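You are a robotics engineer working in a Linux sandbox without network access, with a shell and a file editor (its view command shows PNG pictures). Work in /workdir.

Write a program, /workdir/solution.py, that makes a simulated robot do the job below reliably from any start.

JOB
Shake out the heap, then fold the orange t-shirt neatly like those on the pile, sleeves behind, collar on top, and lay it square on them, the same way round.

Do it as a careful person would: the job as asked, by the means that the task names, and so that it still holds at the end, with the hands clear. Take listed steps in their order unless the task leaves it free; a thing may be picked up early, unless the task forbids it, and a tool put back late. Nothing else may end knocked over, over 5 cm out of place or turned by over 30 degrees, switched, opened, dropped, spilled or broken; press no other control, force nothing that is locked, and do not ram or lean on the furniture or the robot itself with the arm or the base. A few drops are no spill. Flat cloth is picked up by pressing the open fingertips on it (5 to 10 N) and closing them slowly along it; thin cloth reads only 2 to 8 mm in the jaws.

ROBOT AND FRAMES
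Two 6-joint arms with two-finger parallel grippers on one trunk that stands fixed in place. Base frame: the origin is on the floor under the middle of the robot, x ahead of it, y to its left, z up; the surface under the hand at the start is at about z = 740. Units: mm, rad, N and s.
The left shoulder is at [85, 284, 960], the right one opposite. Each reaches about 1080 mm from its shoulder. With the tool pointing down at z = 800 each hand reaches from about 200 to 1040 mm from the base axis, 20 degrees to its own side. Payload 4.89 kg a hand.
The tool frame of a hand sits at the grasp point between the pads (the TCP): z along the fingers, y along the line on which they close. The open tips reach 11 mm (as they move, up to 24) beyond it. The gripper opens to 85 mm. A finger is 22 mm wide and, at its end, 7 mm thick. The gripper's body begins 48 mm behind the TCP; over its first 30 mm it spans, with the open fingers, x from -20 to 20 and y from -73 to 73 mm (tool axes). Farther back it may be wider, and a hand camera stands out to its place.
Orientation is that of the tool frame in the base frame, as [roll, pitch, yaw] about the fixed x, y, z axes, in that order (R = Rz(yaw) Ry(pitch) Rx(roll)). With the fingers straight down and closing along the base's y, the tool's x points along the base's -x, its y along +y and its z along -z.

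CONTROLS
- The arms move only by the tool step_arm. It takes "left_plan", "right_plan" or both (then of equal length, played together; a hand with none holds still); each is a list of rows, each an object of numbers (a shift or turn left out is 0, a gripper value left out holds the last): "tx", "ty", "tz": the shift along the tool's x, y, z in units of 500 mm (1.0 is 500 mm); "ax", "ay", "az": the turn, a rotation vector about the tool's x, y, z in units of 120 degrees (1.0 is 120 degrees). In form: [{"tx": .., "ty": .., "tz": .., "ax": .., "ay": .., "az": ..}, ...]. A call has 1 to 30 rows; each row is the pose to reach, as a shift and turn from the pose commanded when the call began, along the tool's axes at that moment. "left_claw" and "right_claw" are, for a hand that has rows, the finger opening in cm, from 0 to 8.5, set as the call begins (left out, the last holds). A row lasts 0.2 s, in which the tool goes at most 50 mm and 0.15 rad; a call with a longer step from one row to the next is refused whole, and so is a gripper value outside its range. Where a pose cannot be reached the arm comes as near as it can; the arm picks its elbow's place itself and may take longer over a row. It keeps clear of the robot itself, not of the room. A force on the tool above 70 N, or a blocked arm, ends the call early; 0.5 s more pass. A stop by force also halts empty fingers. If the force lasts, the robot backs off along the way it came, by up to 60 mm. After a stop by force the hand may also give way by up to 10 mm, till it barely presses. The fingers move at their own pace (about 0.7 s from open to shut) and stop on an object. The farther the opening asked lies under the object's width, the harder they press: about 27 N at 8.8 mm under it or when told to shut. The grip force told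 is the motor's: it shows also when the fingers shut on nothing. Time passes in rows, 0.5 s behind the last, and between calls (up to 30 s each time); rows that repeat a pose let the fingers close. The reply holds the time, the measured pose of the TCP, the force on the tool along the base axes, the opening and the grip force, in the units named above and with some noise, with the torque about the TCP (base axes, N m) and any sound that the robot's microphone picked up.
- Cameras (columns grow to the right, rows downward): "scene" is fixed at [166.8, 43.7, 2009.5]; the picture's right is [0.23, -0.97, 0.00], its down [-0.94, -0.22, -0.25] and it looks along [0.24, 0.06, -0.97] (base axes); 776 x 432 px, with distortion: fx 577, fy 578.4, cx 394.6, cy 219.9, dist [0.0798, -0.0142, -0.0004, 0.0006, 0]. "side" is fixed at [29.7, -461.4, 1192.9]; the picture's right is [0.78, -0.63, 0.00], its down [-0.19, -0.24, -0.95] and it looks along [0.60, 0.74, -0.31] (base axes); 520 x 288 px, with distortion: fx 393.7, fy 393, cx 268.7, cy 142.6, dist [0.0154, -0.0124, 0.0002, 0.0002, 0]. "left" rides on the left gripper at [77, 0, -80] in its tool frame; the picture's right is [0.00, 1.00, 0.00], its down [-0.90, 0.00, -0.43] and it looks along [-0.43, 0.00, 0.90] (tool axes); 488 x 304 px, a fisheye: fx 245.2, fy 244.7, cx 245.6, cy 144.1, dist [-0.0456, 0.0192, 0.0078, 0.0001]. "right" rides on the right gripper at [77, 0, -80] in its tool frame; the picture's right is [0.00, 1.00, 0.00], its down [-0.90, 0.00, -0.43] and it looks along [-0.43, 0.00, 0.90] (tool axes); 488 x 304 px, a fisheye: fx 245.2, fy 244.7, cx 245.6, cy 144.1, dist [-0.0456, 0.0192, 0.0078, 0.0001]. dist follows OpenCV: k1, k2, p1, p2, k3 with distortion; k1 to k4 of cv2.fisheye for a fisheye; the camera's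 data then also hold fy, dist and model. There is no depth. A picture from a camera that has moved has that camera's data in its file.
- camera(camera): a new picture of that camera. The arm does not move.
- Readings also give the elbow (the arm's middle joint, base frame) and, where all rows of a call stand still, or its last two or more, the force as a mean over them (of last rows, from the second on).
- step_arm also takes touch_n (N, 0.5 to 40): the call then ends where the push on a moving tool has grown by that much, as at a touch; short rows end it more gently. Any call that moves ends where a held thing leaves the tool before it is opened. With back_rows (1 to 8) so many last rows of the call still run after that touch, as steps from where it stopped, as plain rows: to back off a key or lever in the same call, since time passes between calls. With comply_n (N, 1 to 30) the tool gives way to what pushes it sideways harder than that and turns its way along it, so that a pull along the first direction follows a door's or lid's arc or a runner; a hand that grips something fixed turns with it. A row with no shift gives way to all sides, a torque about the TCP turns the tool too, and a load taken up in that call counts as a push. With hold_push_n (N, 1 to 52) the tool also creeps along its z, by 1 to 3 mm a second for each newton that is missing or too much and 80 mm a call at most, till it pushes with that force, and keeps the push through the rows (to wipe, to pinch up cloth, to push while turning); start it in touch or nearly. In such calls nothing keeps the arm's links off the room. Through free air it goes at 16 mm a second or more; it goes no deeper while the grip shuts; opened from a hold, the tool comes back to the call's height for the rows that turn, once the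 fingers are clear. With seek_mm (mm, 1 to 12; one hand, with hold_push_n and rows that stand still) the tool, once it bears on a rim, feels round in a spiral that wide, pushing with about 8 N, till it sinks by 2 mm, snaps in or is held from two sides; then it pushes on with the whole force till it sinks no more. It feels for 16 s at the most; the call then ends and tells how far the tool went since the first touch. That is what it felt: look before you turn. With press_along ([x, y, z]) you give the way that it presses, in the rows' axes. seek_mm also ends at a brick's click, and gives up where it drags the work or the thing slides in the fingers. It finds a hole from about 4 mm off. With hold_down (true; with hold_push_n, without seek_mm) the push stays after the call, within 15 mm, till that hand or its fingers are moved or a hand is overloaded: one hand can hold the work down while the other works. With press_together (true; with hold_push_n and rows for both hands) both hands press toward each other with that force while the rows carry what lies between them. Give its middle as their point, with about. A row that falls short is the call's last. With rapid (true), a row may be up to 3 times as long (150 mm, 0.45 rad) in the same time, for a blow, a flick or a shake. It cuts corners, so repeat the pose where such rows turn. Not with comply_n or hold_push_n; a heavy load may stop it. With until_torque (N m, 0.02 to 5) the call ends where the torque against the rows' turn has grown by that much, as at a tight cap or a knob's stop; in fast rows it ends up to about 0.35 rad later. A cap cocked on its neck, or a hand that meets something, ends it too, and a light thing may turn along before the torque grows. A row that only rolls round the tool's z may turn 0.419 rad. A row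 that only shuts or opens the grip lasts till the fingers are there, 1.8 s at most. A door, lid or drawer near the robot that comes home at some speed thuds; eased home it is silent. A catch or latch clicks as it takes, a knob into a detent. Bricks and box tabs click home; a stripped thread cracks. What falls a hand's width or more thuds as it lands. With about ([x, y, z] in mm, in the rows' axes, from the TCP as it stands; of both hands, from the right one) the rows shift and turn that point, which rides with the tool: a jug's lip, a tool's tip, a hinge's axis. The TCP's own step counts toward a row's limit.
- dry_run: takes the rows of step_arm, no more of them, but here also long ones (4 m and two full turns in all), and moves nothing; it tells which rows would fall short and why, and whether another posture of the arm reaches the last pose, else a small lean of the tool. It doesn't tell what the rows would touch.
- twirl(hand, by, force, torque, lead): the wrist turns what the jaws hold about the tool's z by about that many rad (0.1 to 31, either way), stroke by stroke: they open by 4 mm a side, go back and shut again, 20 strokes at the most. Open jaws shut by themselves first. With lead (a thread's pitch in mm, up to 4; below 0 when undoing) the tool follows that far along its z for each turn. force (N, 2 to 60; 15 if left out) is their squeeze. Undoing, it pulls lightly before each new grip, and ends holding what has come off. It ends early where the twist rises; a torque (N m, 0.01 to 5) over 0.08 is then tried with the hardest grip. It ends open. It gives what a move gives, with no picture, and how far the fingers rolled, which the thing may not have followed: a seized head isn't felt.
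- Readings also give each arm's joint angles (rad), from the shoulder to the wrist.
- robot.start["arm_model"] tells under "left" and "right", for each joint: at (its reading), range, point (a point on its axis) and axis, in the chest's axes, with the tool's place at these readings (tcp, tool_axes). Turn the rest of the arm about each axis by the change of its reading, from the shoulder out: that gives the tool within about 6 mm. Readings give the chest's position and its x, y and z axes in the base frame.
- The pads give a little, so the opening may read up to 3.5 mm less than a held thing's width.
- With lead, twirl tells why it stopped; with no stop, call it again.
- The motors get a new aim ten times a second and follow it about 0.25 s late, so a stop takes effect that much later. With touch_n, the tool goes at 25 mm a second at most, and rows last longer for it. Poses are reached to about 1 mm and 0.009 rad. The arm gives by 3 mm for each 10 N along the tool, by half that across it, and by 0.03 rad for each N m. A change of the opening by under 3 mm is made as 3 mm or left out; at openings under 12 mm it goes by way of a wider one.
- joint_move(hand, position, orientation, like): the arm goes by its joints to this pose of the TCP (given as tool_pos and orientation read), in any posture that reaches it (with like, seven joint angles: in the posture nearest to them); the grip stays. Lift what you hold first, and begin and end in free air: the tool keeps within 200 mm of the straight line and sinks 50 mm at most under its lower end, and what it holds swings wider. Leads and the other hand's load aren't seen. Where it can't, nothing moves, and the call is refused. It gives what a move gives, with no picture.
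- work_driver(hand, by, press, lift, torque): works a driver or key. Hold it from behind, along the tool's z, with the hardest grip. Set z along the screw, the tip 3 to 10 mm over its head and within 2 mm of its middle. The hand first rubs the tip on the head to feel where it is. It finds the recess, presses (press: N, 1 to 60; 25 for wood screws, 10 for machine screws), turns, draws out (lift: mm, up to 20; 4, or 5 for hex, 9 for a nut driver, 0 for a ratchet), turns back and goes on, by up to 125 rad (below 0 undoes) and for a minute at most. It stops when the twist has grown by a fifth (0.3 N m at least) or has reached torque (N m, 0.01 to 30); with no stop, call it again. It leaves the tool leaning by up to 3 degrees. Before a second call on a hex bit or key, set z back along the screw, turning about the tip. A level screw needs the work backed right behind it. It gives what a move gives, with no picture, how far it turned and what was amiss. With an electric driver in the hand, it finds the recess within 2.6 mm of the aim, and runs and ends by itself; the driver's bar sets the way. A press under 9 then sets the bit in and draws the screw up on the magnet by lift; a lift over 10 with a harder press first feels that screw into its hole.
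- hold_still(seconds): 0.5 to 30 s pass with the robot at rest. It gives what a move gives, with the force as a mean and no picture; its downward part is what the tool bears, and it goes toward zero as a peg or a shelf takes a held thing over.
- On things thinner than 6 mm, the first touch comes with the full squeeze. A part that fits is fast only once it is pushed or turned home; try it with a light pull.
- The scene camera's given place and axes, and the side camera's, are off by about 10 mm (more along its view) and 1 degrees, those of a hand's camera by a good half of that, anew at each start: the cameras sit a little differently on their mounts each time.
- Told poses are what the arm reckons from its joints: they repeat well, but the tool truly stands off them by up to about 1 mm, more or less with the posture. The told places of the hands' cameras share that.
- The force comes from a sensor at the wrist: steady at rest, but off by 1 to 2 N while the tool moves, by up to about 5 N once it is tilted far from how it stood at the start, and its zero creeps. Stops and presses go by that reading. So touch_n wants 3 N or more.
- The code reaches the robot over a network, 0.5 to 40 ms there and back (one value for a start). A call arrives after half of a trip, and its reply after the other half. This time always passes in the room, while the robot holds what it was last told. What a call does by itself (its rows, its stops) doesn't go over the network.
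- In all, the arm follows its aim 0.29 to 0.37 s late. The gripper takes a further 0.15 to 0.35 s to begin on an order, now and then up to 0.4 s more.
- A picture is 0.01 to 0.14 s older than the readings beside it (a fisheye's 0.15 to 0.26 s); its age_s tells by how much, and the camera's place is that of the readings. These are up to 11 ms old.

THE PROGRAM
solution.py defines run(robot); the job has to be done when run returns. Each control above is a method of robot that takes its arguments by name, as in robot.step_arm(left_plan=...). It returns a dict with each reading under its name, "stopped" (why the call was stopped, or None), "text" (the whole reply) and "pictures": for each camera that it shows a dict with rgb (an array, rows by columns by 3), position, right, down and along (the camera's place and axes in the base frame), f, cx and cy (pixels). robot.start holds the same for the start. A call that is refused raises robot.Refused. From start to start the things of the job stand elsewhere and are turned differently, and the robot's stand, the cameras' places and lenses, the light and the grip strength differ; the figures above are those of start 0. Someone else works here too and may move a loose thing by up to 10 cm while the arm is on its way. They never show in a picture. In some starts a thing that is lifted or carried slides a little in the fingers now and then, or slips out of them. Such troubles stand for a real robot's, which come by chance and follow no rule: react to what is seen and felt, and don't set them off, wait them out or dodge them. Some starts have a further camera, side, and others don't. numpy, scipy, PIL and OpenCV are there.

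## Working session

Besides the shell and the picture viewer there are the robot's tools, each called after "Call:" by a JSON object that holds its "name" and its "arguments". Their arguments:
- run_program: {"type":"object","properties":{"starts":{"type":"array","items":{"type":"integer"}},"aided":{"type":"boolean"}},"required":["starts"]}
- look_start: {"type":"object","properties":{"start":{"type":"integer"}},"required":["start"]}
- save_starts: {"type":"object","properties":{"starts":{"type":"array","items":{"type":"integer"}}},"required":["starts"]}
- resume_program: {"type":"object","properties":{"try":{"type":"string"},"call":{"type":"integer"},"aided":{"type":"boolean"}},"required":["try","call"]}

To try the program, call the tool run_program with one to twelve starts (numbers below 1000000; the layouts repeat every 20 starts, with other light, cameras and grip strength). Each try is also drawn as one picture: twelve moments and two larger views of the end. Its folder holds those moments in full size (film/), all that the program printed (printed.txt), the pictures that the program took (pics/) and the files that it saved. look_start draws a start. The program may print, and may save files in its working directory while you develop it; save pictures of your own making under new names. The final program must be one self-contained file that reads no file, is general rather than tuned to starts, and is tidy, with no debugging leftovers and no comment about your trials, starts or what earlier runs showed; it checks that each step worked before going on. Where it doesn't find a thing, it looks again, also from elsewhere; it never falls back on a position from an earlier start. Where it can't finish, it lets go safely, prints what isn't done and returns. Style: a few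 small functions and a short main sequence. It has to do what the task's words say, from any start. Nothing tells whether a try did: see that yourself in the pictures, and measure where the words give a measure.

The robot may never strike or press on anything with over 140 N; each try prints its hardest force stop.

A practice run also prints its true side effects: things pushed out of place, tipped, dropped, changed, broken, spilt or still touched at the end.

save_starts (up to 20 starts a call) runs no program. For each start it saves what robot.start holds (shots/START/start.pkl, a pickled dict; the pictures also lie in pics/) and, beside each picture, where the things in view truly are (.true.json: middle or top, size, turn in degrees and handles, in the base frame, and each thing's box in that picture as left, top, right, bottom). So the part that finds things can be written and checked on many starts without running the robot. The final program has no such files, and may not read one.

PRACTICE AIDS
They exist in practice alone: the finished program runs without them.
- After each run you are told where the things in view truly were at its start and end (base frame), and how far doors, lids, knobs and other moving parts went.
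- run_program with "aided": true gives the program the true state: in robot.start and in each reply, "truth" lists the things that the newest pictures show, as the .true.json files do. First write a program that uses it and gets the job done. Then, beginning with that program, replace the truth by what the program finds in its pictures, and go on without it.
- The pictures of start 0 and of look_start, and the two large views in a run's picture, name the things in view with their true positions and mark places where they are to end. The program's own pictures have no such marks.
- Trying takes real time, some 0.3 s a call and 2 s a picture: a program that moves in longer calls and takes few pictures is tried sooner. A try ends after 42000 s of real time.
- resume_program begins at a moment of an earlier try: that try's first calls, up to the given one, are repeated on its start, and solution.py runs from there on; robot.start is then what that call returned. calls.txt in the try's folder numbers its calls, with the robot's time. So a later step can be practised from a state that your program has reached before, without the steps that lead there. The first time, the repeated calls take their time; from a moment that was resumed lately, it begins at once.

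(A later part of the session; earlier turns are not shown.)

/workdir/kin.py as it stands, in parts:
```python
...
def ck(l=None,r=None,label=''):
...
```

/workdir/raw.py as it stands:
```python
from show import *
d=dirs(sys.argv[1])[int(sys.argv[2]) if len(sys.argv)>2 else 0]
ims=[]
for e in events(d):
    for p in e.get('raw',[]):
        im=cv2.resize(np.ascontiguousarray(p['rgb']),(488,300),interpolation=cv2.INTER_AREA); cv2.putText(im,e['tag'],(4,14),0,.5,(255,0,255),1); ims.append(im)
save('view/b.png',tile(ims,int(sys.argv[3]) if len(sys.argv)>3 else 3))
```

```bash
cd /workdir; cat show.py both.sh lg.sh; cat kin.py; ls runs
```

```text
import sys, pickle, glob, re
from geo import *
def events(d):
    out=[]
    with open(d+'/ev.pkl','rb') as f:
        while True:
            try: out.append(pickle.load(f))
            except EOFError: return out
def dirs(run): return sorted(glob.glob(f'/workdir/runs/{run}_*'),key=lambda d:int(re.search(r'start(\d+)',d).group(1)))

exec(open('/workdir/lib.py').read()+open('/workdir/vis.py').read())
def merged(e,z=745):
    p=e['pics']
    if len(p)==1: return from_above(p[0],z)
    return np.where(GRID[..., :1] < 570, from_above(p[0], z), from_above(p[1], z))
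def top(e,marks=True,label='',z=745,crop=(25,355,50,420),scale=1):
    im=merged(e,z).clip(0,255).astype(np.uint8)
    if scale!=1: im=cv2.resize(im,None,fx=scale,fy=scale,interpolation=cv2.INTER_CUBIC if scale>1 else cv2.INTER_AREA)
    t=e.get('truth')
    px=lambda p:tuple(int(round((v+.5)*scale-.5)) for v in cell(p[:2])[::-1])
    if t and marks:
        for p,c in zip(t['own_corners']+[t['neck']],[(255,0,0),(255,0,0),(0,0,255),(0,0,255),(0,200,0)]):
            cv2.circle(im,px(p),3,c,1)
    for p in e.get('pts',[]): cv2.drawMarker(im,px(p),(0,0,0),cv2.MARKER_CROSS,9)
    c=[int(v*scale) for v in crop]
    im=im[c[0]:c[1],c[2]:c[3]].copy()
    cv2.putText(im,label,(4,14),0,.45,(200,0,200),1)
    return im
def shots(d):
    ev=events(d); out=[]
    for e in ev:
        if 'pics' in e: out.append(e)
        elif e['tag']=='pinch' and out: out[-1].setdefault('pts',[]).extend(v[0] for v in e['at'].values())
    return out
if __name__=='__main__':
    run=sys.argv[1]; sc=float(sys.argv[2]) if len(sys.argv)>2 else .6; first=int(sys.argv[3]) if len(sys.argv)>3 else 0
    only=sys.argv[4].split(',') if len(sys.argv)>4 else None
    rows=[[top(e,label=d.split('start')[1]+' '+e['tag'],scale=sc) for e in shots(d)[first:]] for d in dirs(run) if not only or d.split('start')[1] in only]
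    n=max(map(len,rows)); blank=np.zeros_like(next(r for r in rows if r)[0])
    save('/workdir/view/a.png',tile([im for r in rows for im in r+[blank]*(n-len(r))],n))
cd /workdir; python show.py $1 ${2:-1.2}; python raw.py $1 0 ${3:-4}; python - <<'P'
import cv2,numpy as np
a=cv2.imread('view/a.png'); b=cv2.imread('view/b.png'); b=cv2.resize(b,None,fx=.85,fy=.85,interpolation=cv2.INTER_AREA)
w=max(a.shape[1],b.shape[1]); cv2.imwrite('view/a.png',np.vstack([np.pad(i,((0,0),(0,w-i.shape[1]),(0,0))) for i in (a,b)]))
P
grep -vE "^   |camera" /workdir/runs/$1*/log.txt -h | sed -n "/$2/,\$p" | sed 's/F\[[^]]*\]//g; s/{.rapid.: True}//; s/, / /g' | cut -c1-190 | head -${3:-30}
"""offline clearance checker"""
import numpy as np, pickle
from scipy.spatial.transform import Rotation as Rot
from scipy.optimize import least_squares
from lib import tool
M=pickle.load(open('/workdir/shots/0/start.pkl','rb'))['arm_model']
def fk(hand,q):
    m=M[hand]; R=np.eye(3); t=np.zeros(3); pts=[];ax=[]
    for i in range(7):
        p=R@np.array(m['point'][i])+t; a=R@np.array(m['axis'][i]); pts.append(p+[0,0,960]); ax.append(a)
        if i==2: continue
        D=Rot.from_rotvec(a/np.linalg.norm(a)*(q[i]-m['at'][i])).as_matrix()
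        R=D@R; t=D@(t-p)+p
    return R@np.array(m['tcp'])+t+[0,0,960], R@np.array(m['tool_axes']).T, pts, ax
def ik(hand,p,R,q0=None):
    q0=np.array(M[hand]['at'] if q0 is None else q0,float)
    def f(q):
        a,b,_,_=fk(hand,q); return np.r_[a-p,300*Rot.from_matrix(b.T@R).as_rotvec(),(q-q0)*.01]
    r=least_squares(f,q0,method='lm'); return r.x,np.linalg.norm(r.fun[:6])
def capsules(hand,q):
    p,R,P,A=fk(hand,q)
    s=1 if hand=='left' else -1
    out=A[1]*s   # outward
    c={'upper':(P[1],P[3]-out*131,55),'elbow':(P[3]-out*190,P[3]+out*20,60),'fore':(P[3],P[4],42),'w1':(P[4]+out*38,P[5],42)}
    u=P[6]+R[:,2]*-100; d=(u-P[5])/100
    c['w2']=(P[5]-d*20,u,42); c['w3']=(u-R[:,2]*20,p-R[:,2]*95,42)
    c['grip']=(p-R[:,2]*60+R[:,1]*50,p-R[:,2]*60-R[:,1]*50,22)
    c['cam']=(p-R[:,2]*90+R[:,0]*80,p-R[:,2]*110+R[:,0]*40,20)
    return c
def pts(c,n=12): return c[0]+np.linspace(0,1,n)[:,None]*(c[1]-c[0])
def clear(hand,q):
    res={}
    for k,c in capsules(hand,q).items():
        P=pts(c); r=c[2]
        sh=np.hypot(np.maximum(0,740-P[:,0]),np.maximum(0,1420-P[:,2])).min()-r
        for n,v in (('side',585-np.abs(P[:,1]).max()-r),('back',935-P[:,0].max()-r),('shelf',sh),('table',P[:,2].min()-740-r)):
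            if n not in res or v<res[n][0]: res[n]=(round(v),k)
    return res
def mutual(ql,qr):
    best=(1e9,)
    for k,a in capsules('left',ql).items():
        for l,b in capsules('right',qr).items():
            d=np.linalg.norm(pts(a)[:,None]-pts(b)[None],axis=2).min()-a[2]-b[2]
            if d<best[0]: best=(round(d),k,l)
    return best
def solve(hand,p,R,n=4):
    m=M[hand]; q=np.array(m['at']); p0,R0,_,_=fk(hand,q); rv=Rot.from_matrix(R0.T@R).as_rotvec()
    for s in np.arange(1,n+1)/n:
        q,e=ik(hand,p0+s*(np.array(p)-p0),R0@Rot.from_rotvec(s*rv).as_matrix(),q)
    return q,e
def check(left=None,right=None):
    qs={}
    for h,g in (('left',left),('right',right)):
        if g is None: continue
        q,e=solve(h,*g); qs[h]=q
        rg=np.array(M[h]['range']); bad=[i for i in range(7) if i!=2 and not rg[i,0]<q[i]<rg[i,1]]
        print(h,g[0],'err %.0f'%e,np.round(q,2),clear(h,q),'LIMIT %s'%bad if bad else '')
    if len(qs)==2: print('   mutual',mutual(qs['left'],qs['right']))
def ck(l=None,r=None,label=''):
    qs={};s=label
    for h,p in (('left',l),('right',r)):
        if p is None: continue
        p=list(p)+[0]*(6-len(p))
        q,e=solve(h,p[:3],tool(*p[3:])) if abs(p[3])<170 else solve(h,p[:3],tool(np.sign(p[3])*170,*p[4:])); qs[h]=q
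        rg=np.array(M[h]['range']); bad=[i for i in range(7) if i!=2 and not rg[i,0]+.03<q[i]<rg[i,1]-.03]
        c=clear(h,q)
        s+=f" {h[0]}{np.round(p).astype(int).tolist()} el{q[3]:.2f}"+(f' ERR{e:.0f}' if e>1 else '')+(f' LIM{bad}' if bad else '')+''.join(f' {k}{v}' for k,v in c.items() if v[0]<45 and k!='table')
    if len(qs)==2: s+=f" mutual{mutual(qs['left'],qs['right'])}"
    print(s)
002_start0
003_start0
003_start2
003_start5
003_start6
004_start0
004_start1
004_start10
004_start11
004_start2
004_start3
004_start4
004_start5
004_start6
004_start7
004_start8
004_start9
005_start13
005_start18
005_start8
005_start9
006_start0
006_start1
006_start2
006_start3
006_start4
006_start5
007_start3
008_start3
009_start3
010_start3
011_start3
012_start3
013_start3
```

```bash
cd /workdir; sh both.sh 013 1.2 4; cat runs/013_start3/calls.txt | tail -40 | cut -c1-150; ls runs/013_start3 runs/013_start3/film
```

```text
170 252.3 s step_arm
171 255.3 s step_arm
172 255.3 s camera
173 258.0 s step_arm
174 258.0 s camera
175 258.1 s camera
176 262.1 s step_arm
177 263.6 s step_arm
178 264.7 s step_arm
179 266.6 s step_arm
180 268.6 s step_arm
181 268.6 s camera
182 269.9 s step_arm
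183 269.9 s camera
184 272.6 s step_arm
185 274.9 s step_arm
186 278.2 s step_arm
187 279.4 s step_arm
188 280.5 s step_arm
189 286.2 s step_arm
190 288.7 s step_arm
191 288.7 s camera
192 288.7 s camera
193 290.4 s step_arm
194 290.4 s camera
195 292.1 s step_arm
196 292.1 s camera
197 293.4 s step_arm
198 295.2 s step_arm
199 296.9 s step_arm
200 299.9 s step_arm
201 301.7 s step_arm
202 301.8 s camera
203 304.0 s step_arm
204 304.0 s camera
205 305.3 s step_arm
206 306.9 s step_arm
207 308.2 s step_arm
208 309.3 s step_arm
209 315.0 s step_arm
runs/013_start3:
calls.txt
ev.pkl
film
film.png
log.txt
pics
printed.txt
solution.py

runs/013_start3/film:
00_240s.png
01_255s.png
02_255s.png
03_270s.png
04_270s.png
05_286s.png
06_286s.png
07_289s.png
08_289s.png
09_304s.png
10_304s.png
11_315s.png
```

View /workdir/view/a.png

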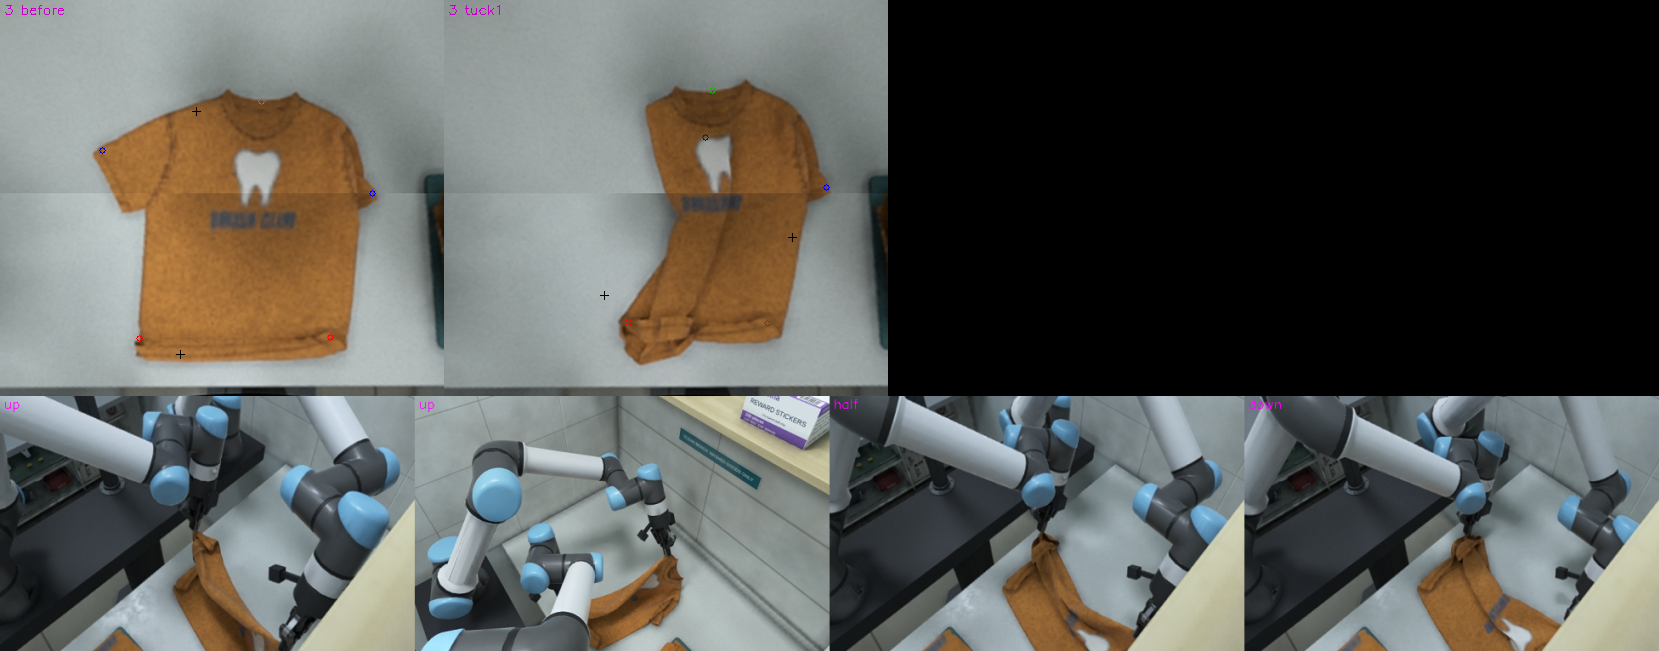

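View /workdir/start0/pics/000_scene.png

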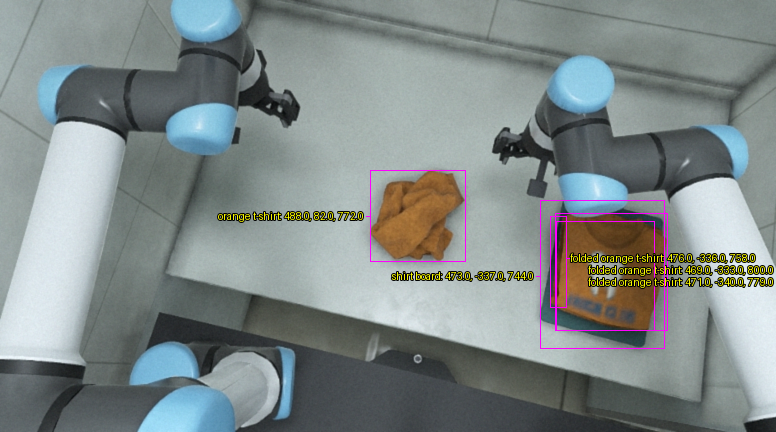

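```bash
cd /workdir; python show.py 006 0.5; grep -h VIEW runs/006_start[0-5]/log.txt | cut -c1-100 | head -60
```

```text
VIEW 0 start co0/0 sh5/0 sl5/0 si0/0 he0/0 30588 0.0
VIEW 1 heap co0/0 sh3/0 sl7/0 si0/0 he0/0 50744 0.0
VIEW 2 line co1/0 sh6/2 sl7/0 si0/0 he0/0 47376 0.0
VIEW 3 pair co0/0 sh0/10 sl0/9 si0/0 he0/0 42876 0.0
VIEW 4 pair2 co0/0 sh0/4 sl0/8 si0/1 he0/2 66612 0.0
VIEW 5 line co6/4 sh6/8 sl0/6 si0/0 he0/0 67792 0.0
VIEW 6 pair co2/5 sh6/8 sl8/5 si1/0 he0/0 99520 0.0
VIEW 7 pair2 co10/9 sh6/6 sl0/6 si0/0 he0/0 103940 7808.0
VIEW 8 line co10/2 sh2/1 sl1/6 si0/0 he0/0 64520 0.0
VIEW 0 start co0/0 sh0/7 sl0/5 si0/0 he0/0 32364 0.0
VIEW 1 heap co0/2 sh0/6 sl0/8 si0/0 he0/0 39172 0.0
VIEW 2 line co0/1 sh0/8 sl0/7 si0/0 he0/0 56144 0.0
VIEW 3 pair co0/2 sh1/8 sl1/7 si0/0 he0/0 71992 0.0
VIEW 4 pair2 co2/0 sh9/0 sl8/0 si0/0 he0/0 58704 0.0
VIEW 5 line co5/10 sh8/1 sl8/0 si0/0 he0/0 58692 0.0
VIEW 6 pair co1/0 sh9/0 sl6/0 si0/0 he0/0 81300 0.0
VIEW 7 pair2 co0/1 sh0/9 sl2/8 si0/0 he0/0 111032 6080.0
VIEW 8 line co0/0 sh2/8 sl0/6 si0/0 he0/0 55476 0.0
VIEW 0 start co0/0 sh0/7 sl0/5 si0/0 he0/0 31680 0.0
VIEW 1 heap co7/3 sh8/0 sl6/0 si0/0 he0/0 47048 0.0
VIEW 2 line co7/9 sh8/1 sl8/0 si0/0 he0/0 64932 0.0
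VIEW 3 pair co8/8 sh9/10 sl3/8 si0/8 he0/0 104008 0.0
VIEW 4 turned co0/1 sh2/8 sl4/7 si0/1 he0/0 115400 7760.0
VIEW 5 line co6/9 sh8/0 sl6/0 si0/0 he0/0 70536 0.0
VIEW 6 pair co9/6 sh9/8 sl9/4 si9/0 he1/0 105636 7248.0
VIEW 7 laid co7/9 sh9/9 sl1/3 si9/9 he8/9 152472 0.0
VIEW 0 start co0/0 sh5/0 sl6/0 si0/0 he0/0 30708 0.0
VIEW 1 heap co3/8 sh6/3 sl5/0 si0/0 he0/0 45952 0.0
VIEW 2 line co2/1 sh5/7 sl0/6 si0/0 he0/0 44188 0.0
VIEW 3 pair co7/8 sh7/9 sl6/8 si0/1 he0/0 118956 0.0
VIEW 4 pair2 co3/7 sh5/9 sl4/9 si0/0 he0/0 108352 7136.0
VIEW 5 line co9/6 sh3/8 sl0/5 si0/1 he0/0 67116 1512.0
VIEW 6 pair co8/8 sh9/9 sl8/3 si7/0 he1/0 109876 8700.0
VIEW 7 laid co0/0 sh1/0 sl1/4 si8/9 he7/10 141524 0.0
VIEW 0 start co0/0 sh5/0 sl5/0 si0/0 he0/0 30148 0.0
VIEW 1 heap co5/8 sh2/5 sl0/4 si0/0 he0/0 42476 0.0
VIEW 2 line co4/1 sh9/8 sl4/0 si0/0 he0/0 47004 0.0
VIEW 3 pair co0/2 sh0/9 sl0/8 si0/0 he0/0 62152 0.0
VIEW 4 pair2 co0/4 sh0/9 sl0/6 si0/8 he0/3 75372 0.0
VIEW 5 line co1/0 sh9/7 sl6/0 si0/0 he0/0 60060 0.0
VIEW 6 pair co4/7 sh5/9 sl5/8 si0/3 he0/0 100364 0.0
VIEW 7 pair2 co8/9 sh8/9 sl1/4 si0/1 he2/1 111596 9108.0
VIEW 8 line co10/10 sh7/4 sl0/4 si0/0 he0/0 55412 0.0
VIEW 0 start co0/0 sh3/0 sl6/0 si0/0 he0/0 29548 0.0
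VIEW 1 heap co4/5 sh5/5 sl0/7 si0/0 he0/0 43072 496.0
VIEW 2 line co1/5 sh3/9 sl0/7 si0/0 he0/0 57892 256.0
VIEW 3 pair co6/1 sh9/0 sl6/0 si0/1 he0/0 71136 0.0
VIEW 4 pair2 co9/8 sh7/8 sl0/1 si0/5 he0/0 84568 0.0
VIEW 5 line co8/7 sh7/8 sl3/3 si0/0 he0/0 52040 0.0
VIEW 6 pair co2/0 sh9/1 sl7/0 si2/0 he0/0 69200 0.0
VIEW 7 pair2 co9/9 sh9/4 sl6/2 si0/0 he0/0 110848 4308.0
VIEW 8 line co6/6 sh9/9 sl5/1 si0/0 he0/0 67552 0.0
```

View /workdir/view/a.png

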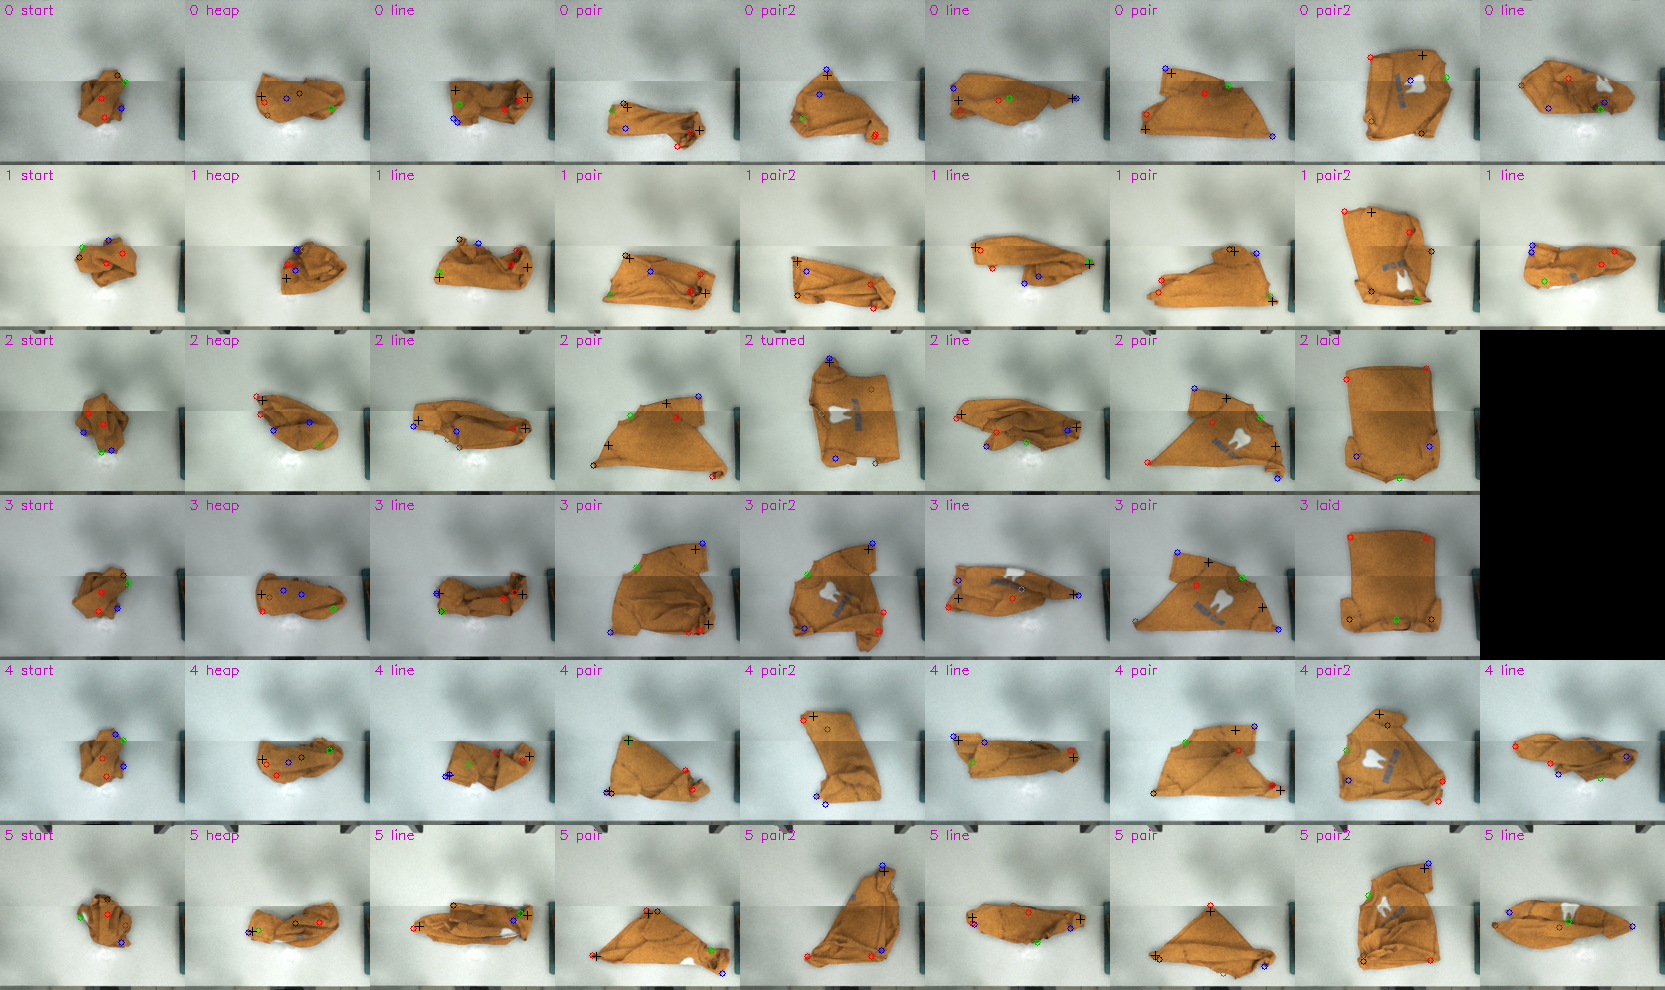

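```bash
cd /workdir; grep -h -A2 "touch_n" runs/006_start[23]/log.txt runs/009_start3/log.txt | grep -v "^   " | sed 's/, / /g; s/{.*}//; s/stopped[^|]*//' | cut -c1-200 | head -40; sh lg.sh 013 "VIEW before" 14; grep -vE "^   |camera" runs/013_start3/log.txt | sed -n 8,14p | cut -c1-220
```

```text
[ 516.5s t=81.8] step 4 None  | l [600 337 1249 -90 25 0] F[-0.7 -2.0 -0.6] w4.3 | r [601 -178 1248 90 25 0] F[-0.5 2.3 -0.2] w6.0
stretched 515.1
--
[ 982.5s t=153.2] step 4 None  | l [600 344 1249 -90 25 0] F[-0.3 -1.8 -0.4] w4.3 | r [600 -184 1249 90 25 0] F[-0.6 1.9 -1.1] w7.1
stretched 528.2
--
[ 551.5s t=82.0] step 7 None  | l [598 281 1249 -90 25 0] F[-0.3 -3.4 -1.7] w3.2 | r [601 -123 1249 90 25 0] F[-1.6 2.2 -1.8] w8.4
stretched 404.29999999999995
--
[ 813.1s t=110.4] step 7 None  | l [601 251 1247 -90 25 0] F[-0.1 -3.3 -1.8] w4.4 | r [602 -88 1247 90 24 0] F[-1.0 2.6 -1.7] w7.2
stretched 338.6
--
[1145.6s t=163.6] step 3 None  | l [600 359 1250 -90 25 0] F[-0.5 -3.6 -1.3] w4.8 | r [600 -197 1250 90 25 0] F[-1.2 1.9 -1.6] w3.6
stretched 556.3
VIEW before co9/9 sh10/9 sl9/0 si9/9 he9/6 157700 8928.0
[   6.4s t=272.6] step 4 None   | l [480 361 1201 0 0 0]  w85.2 | r [482 -302 1150 0 0 0]  w85.2
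[   8.0s t=274.9] step 8 None   | l [479 361 1201 0 0 0]  w85.2 | r [298 189 820 -4 0 -1]  w85.2
[  10.2s t=278.2] step 5 28   | l [705 161 821 -4 0 0]  w28.0 | r [299 191 821 -4 0 1]  w27.6
[  15.4s t=279.4] step 3 None   | l [706 163 767 -4 0 0]  w28.0 | r [300 189 768 -4 0 0]  w27.6
[  26.2s t=280.5] step 2 None {'hold_push_n': 6}  | l [706 163 766 -4 0 0]  w28.4 | r [300 189 768 -4 0 0]  w27.6
[  83.3s t=286.2] step 1 0 {'hold_push_n': 6}  | l [706 163 766 -4 0 0]  w3.6 | r [300 190 768 -4 0 0]  w2.4
[ 106.4s t=288.7] step 9 None   | l [686 -35 965 -4 0 -25]  w3.6 | r [299 59 895 -3 0 -15]  w2.0
[ 122.5s t=290.4] step 5 None   | l [698 74 858 -4 0 -30]  w3.6 | r [298 132 826 -4 0 -18]  w2.0
[ 138.4s t=292.1] step 4 None   | l [705 153 772 -4 0 -30]  w3.6 | r [300 179 772 -4 0 -18]  w2.0
[ 149.0s t=293.4] step 1 24 {}  | l [705 153 772 -4 0 -30]  w24.4 | r [300 179 772 -4 0 -18]  w24.0
[ 157.1s t=295.2] step 1 None   | l [705 193 841 -4 0 -30]  w24.4 | r [300 204 849 -4 0 -18]  w24.0
[ 158.3s t=296.9] step 5 None   | l [481 361 1200 0 0 0]  w24.4 | r [300 204 848 -4 0 -18]  w24.0
[ 160.3s t=299.9] step 7 None   | l [481 361 1200 0 0 0]  w24.4 | r [477 -300 1151 0 0 0]  w24.0
[  26.2s t=280.5] step 2 None {'hold_push_n': 6}  | l [706, 163, 766, -4, 0, 0] F[-1.6, -0.1, 6.9] w28.4 | r [300, 189, 768, -4, 0, 0] F[-0.8, -0.3, 4.4] w27.6
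[  83.3s t=286.2] step 1 0 {'hold_push_n': 6}  | l [706, 163, 766, -4, 0, 0] F[-1.1, 0.1, 6.2] w3.6 | r [300, 190, 768, -4, 0, 0] F[-0.6, -1.4, 6.6] w2.4
[ 106.4s t=288.7] step 9 None {'rapid': True}  | l [686, -35, 965, -4, 0, -25] F[-1.6, 0.2, -1.9] w3.6 | r [299, 59, 895, -3, 0, -15] F[-0.4, 0.7, 0.6] w2.0
[ 122.5s t=290.4] step 5 None {'rapid': True}  | l [698, 74, 858, -4, 0, -30] F[-2.0, 0.2, -0.8] w3.6 | r [298, 132, 826, -4, 0, -18] F[-0.1, 0.1, 1.4] w2.0
[ 138.4s t=292.1] step 4 None {'rapid': True}  | l [705, 153, 772, -4, 0, -30] F[-2.0, -1.5, -0.9] w3.6 | r [300, 179, 772, -4, 0, -18] F[-0.3, 0.1, 1.6] w2.0
[ 149.0s t=293.4] step 1 24 {}  | l [705, 153, 772, -4, 0, -30] F[-1.9, -1.0, -0.9] w24.4 | r [300, 179, 772, -4, 0, -18] F[-0.3, 0.2, 1.5] w24.0
[ 157.1s t=295.2] step 1 None {'rapid': True}  | l [705, 193, 841, -4, 0, -30] F[-1.8, -0.1, -1.2] w24.4 | r [300, 204, 849, -4, 0, -18] F[-0.1, 0.5, 0.6] w24.0
```

```bash
cd /workdir; cat > /tmp/k1.py <<'P'
import sys; sys.path.insert(0,'/workdir')
from kin import *
def two(x,y,z,span,turn,lean,roll,tw=(-90,90),label=''):
    t=np.radians(turn); h=np.array([-np.sin(t),np.cos(t)])*span/2
    ck((x+h[0],y+h[1],z,turn+tw[0],lean,roll),(x-h[0],y-h[1],z,turn+tw[1],lean,roll),label)
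print('transfer')
for a in [(540,90,767,185,0,0,0),(540,90,1090,185,0,10,0),(690,-345,1090,185,8,30,-15),(690,-345,1090,185,-8,30,-15),(580,-345,1090,185,-8,30,-15),(295,-335,840,185,8,20,-15),(295,-335,840,185,-8,20,-15),(295,-335,840,185,-8,0,-15),(295,-335,920,185,-8,20,-15),(420,-345,840,185,-8,20,-15)]: two(*a)
print('shoulder')
for a in [(570,-20,767,250,-50,0,0),(570,150,767,250,50,0,0),(570,-20,950,250,-50,0,0),(480,90,1300,250,0,15,0),(290,90,1290,250,0,0,0),(280,90,1200,250,0,-10,0),(760,90,770,250,0,0,0),(780,90,770,250,0,10,0)]: two(*a,tw=(0,0))
print('hem')
for a in [(300,90,767,300,0,0,0),(270,90,767,300,0,0,0),(500,90,1300,300,0,20,0),(790,90,1290,300,0,45,0),(830,90,1230,300,0,45,0),(290,90,770,300,0,0,0)]: two(*a,tw=(0,0))
P
python /tmp/k1.py
```

```text
transfer
 l[540, 182, 767, -90, 0, 0] el2.06 r[540, -2, 767, 90, 0, 0] el1.75 mutual(101, 'w3', 'w3')
 l[540, 182, 1090, -90, 10, 0] el1.77 r[540, -2, 1090, 90, 10, 0] el1.47 mutual(101, 'w3', 'w3')
 l[677, -253, 1090, -82, 30, -15] el0.81 r[703, -437, 1090, 98, 30, -15] el1.81 side(14, 'w1') mutual(86, 'w3', 'w2')
 l[703, -253, 1090, -98, 30, -15] el0.71 r[677, -437, 1090, 82, 30, -15] el1.88 side(15, 'w1') mutual(99, 'w3', 'w3')
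 l[593, -253, 1090, -98, 30, -15] el1.06 r[567, -437, 1090, 82, 30, -15] el2.14 side(22, 'w1') mutual(98, 'w3', 'w2')
 l[282, -243, 840, -82, 20, -15] el1.77 r[308, -427, 840, 98, 20, -15] el3.02 LIM[3] mutual(40, 'w3', 'upper')
 l[308, -243, 840, -98, 20, -15] el1.75 r[282, -427, 840, 82, 20, -15] el3.01 LIM[3] mutual(56, 'w3', 'upper')
 l[308, -243, 840, -98, 0, -15] el1.68 r[282, -427, 840, 82, 0, -15] el2.82 mutual(90, 'w3', 'w2')
 l[308, -243, 920, -98, 20, -15] el1.70 r[282, -427, 920, 82, 20, -15] el2.81 mutual(50, 'grip', 'upper')
 l[433, -253, 840, -98, 20, -15] el1.57 r[407, -437, 840, 82, 20, -15] el2.78 side(44, 'w1') mutual(94, 'w3', 'w2')
shoulder
 l[666, 60, 767, -50, 0, 0] el1.52 r[474, -100, 767, -50, 0, 0] el2.10 mutual(106, 'grip', 'grip')
 l[474, 230, 767, 50, 0, 0] el2.29 r[666, 70, 767, 50, 0, 0] el1.22 mutual(106, 'grip', 'grip')
 l[666, 60, 950, -50, 0, 0] el1.36 r[474, -100, 950, -50, 0, 0] el1.93 mutual(106, 'grip', 'grip')
 l[480, 215, 1300, 0, 15, 0] el1.41 r[480, -35, 1300, 0, 15, 0] el1.14 mutual(106, 'grip', 'grip')
 l[290, 215, 1290, 0, 0, 0] el1.50 r[290, -35, 1290, 0, 0, 0] el1.26 mutual(106, 'grip', 'grip')
 l[280, 215, 1200, 0, -10, 0] el1.71 r[280, -35, 1200, 0, -10, 0] el1.49 mutual(106, 'grip', 'grip')
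 l[760, 215, 770, 0, 0, 0] el1.42 r[760, -35, 770, 0, 0, 0] el1.13 mutual(106, 'grip', 'grip')
 l[780, 215, 770, 0, 10, 0] el1.50 r[780, -35, 770, 0, 10, 0] el1.22 mutual(106, 'grip', 'grip')
hem
 l[300, 240, 767, 0, 0, 0] el2.72 r[300, -60, 767, 0, 0, 0] el2.35 mutual(156, 'grip', 'grip')
 l[270, 240, 767, 0, 0, 0] el2.78 r[270, -60, 767, 0, 0, 0] el2.40 mutual(156, 'grip', 'grip')
 l[500, 240, 1300, 0, 20, 0] el1.48 r[500, -60, 1300, 0, 20, 0] el1.24 mutual(156, 'grip', 'grip')
 l[790, 240, 1290, 0, 45, 0] el1.26 shelf(15, 'w3') r[790, -60, 1290, 0, 45, 0] el0.97 shelf(15, 'w3') mutual(156, 'grip', 'grip')
 l[830, 240, 1230, 0, 45, 0] el1.28 shelf(29, 'w3') r[830, -60, 1230, 0, 45, 0] el1.00 shelf(29, 'w3') mutual(156, 'grip', 'grip')
 l[290, 240, 770, 0, 0, 0] el2.74 r[290, -60, 770, 0, 0, 0] el2.37 mutual(156, 'grip', 'grip')
```

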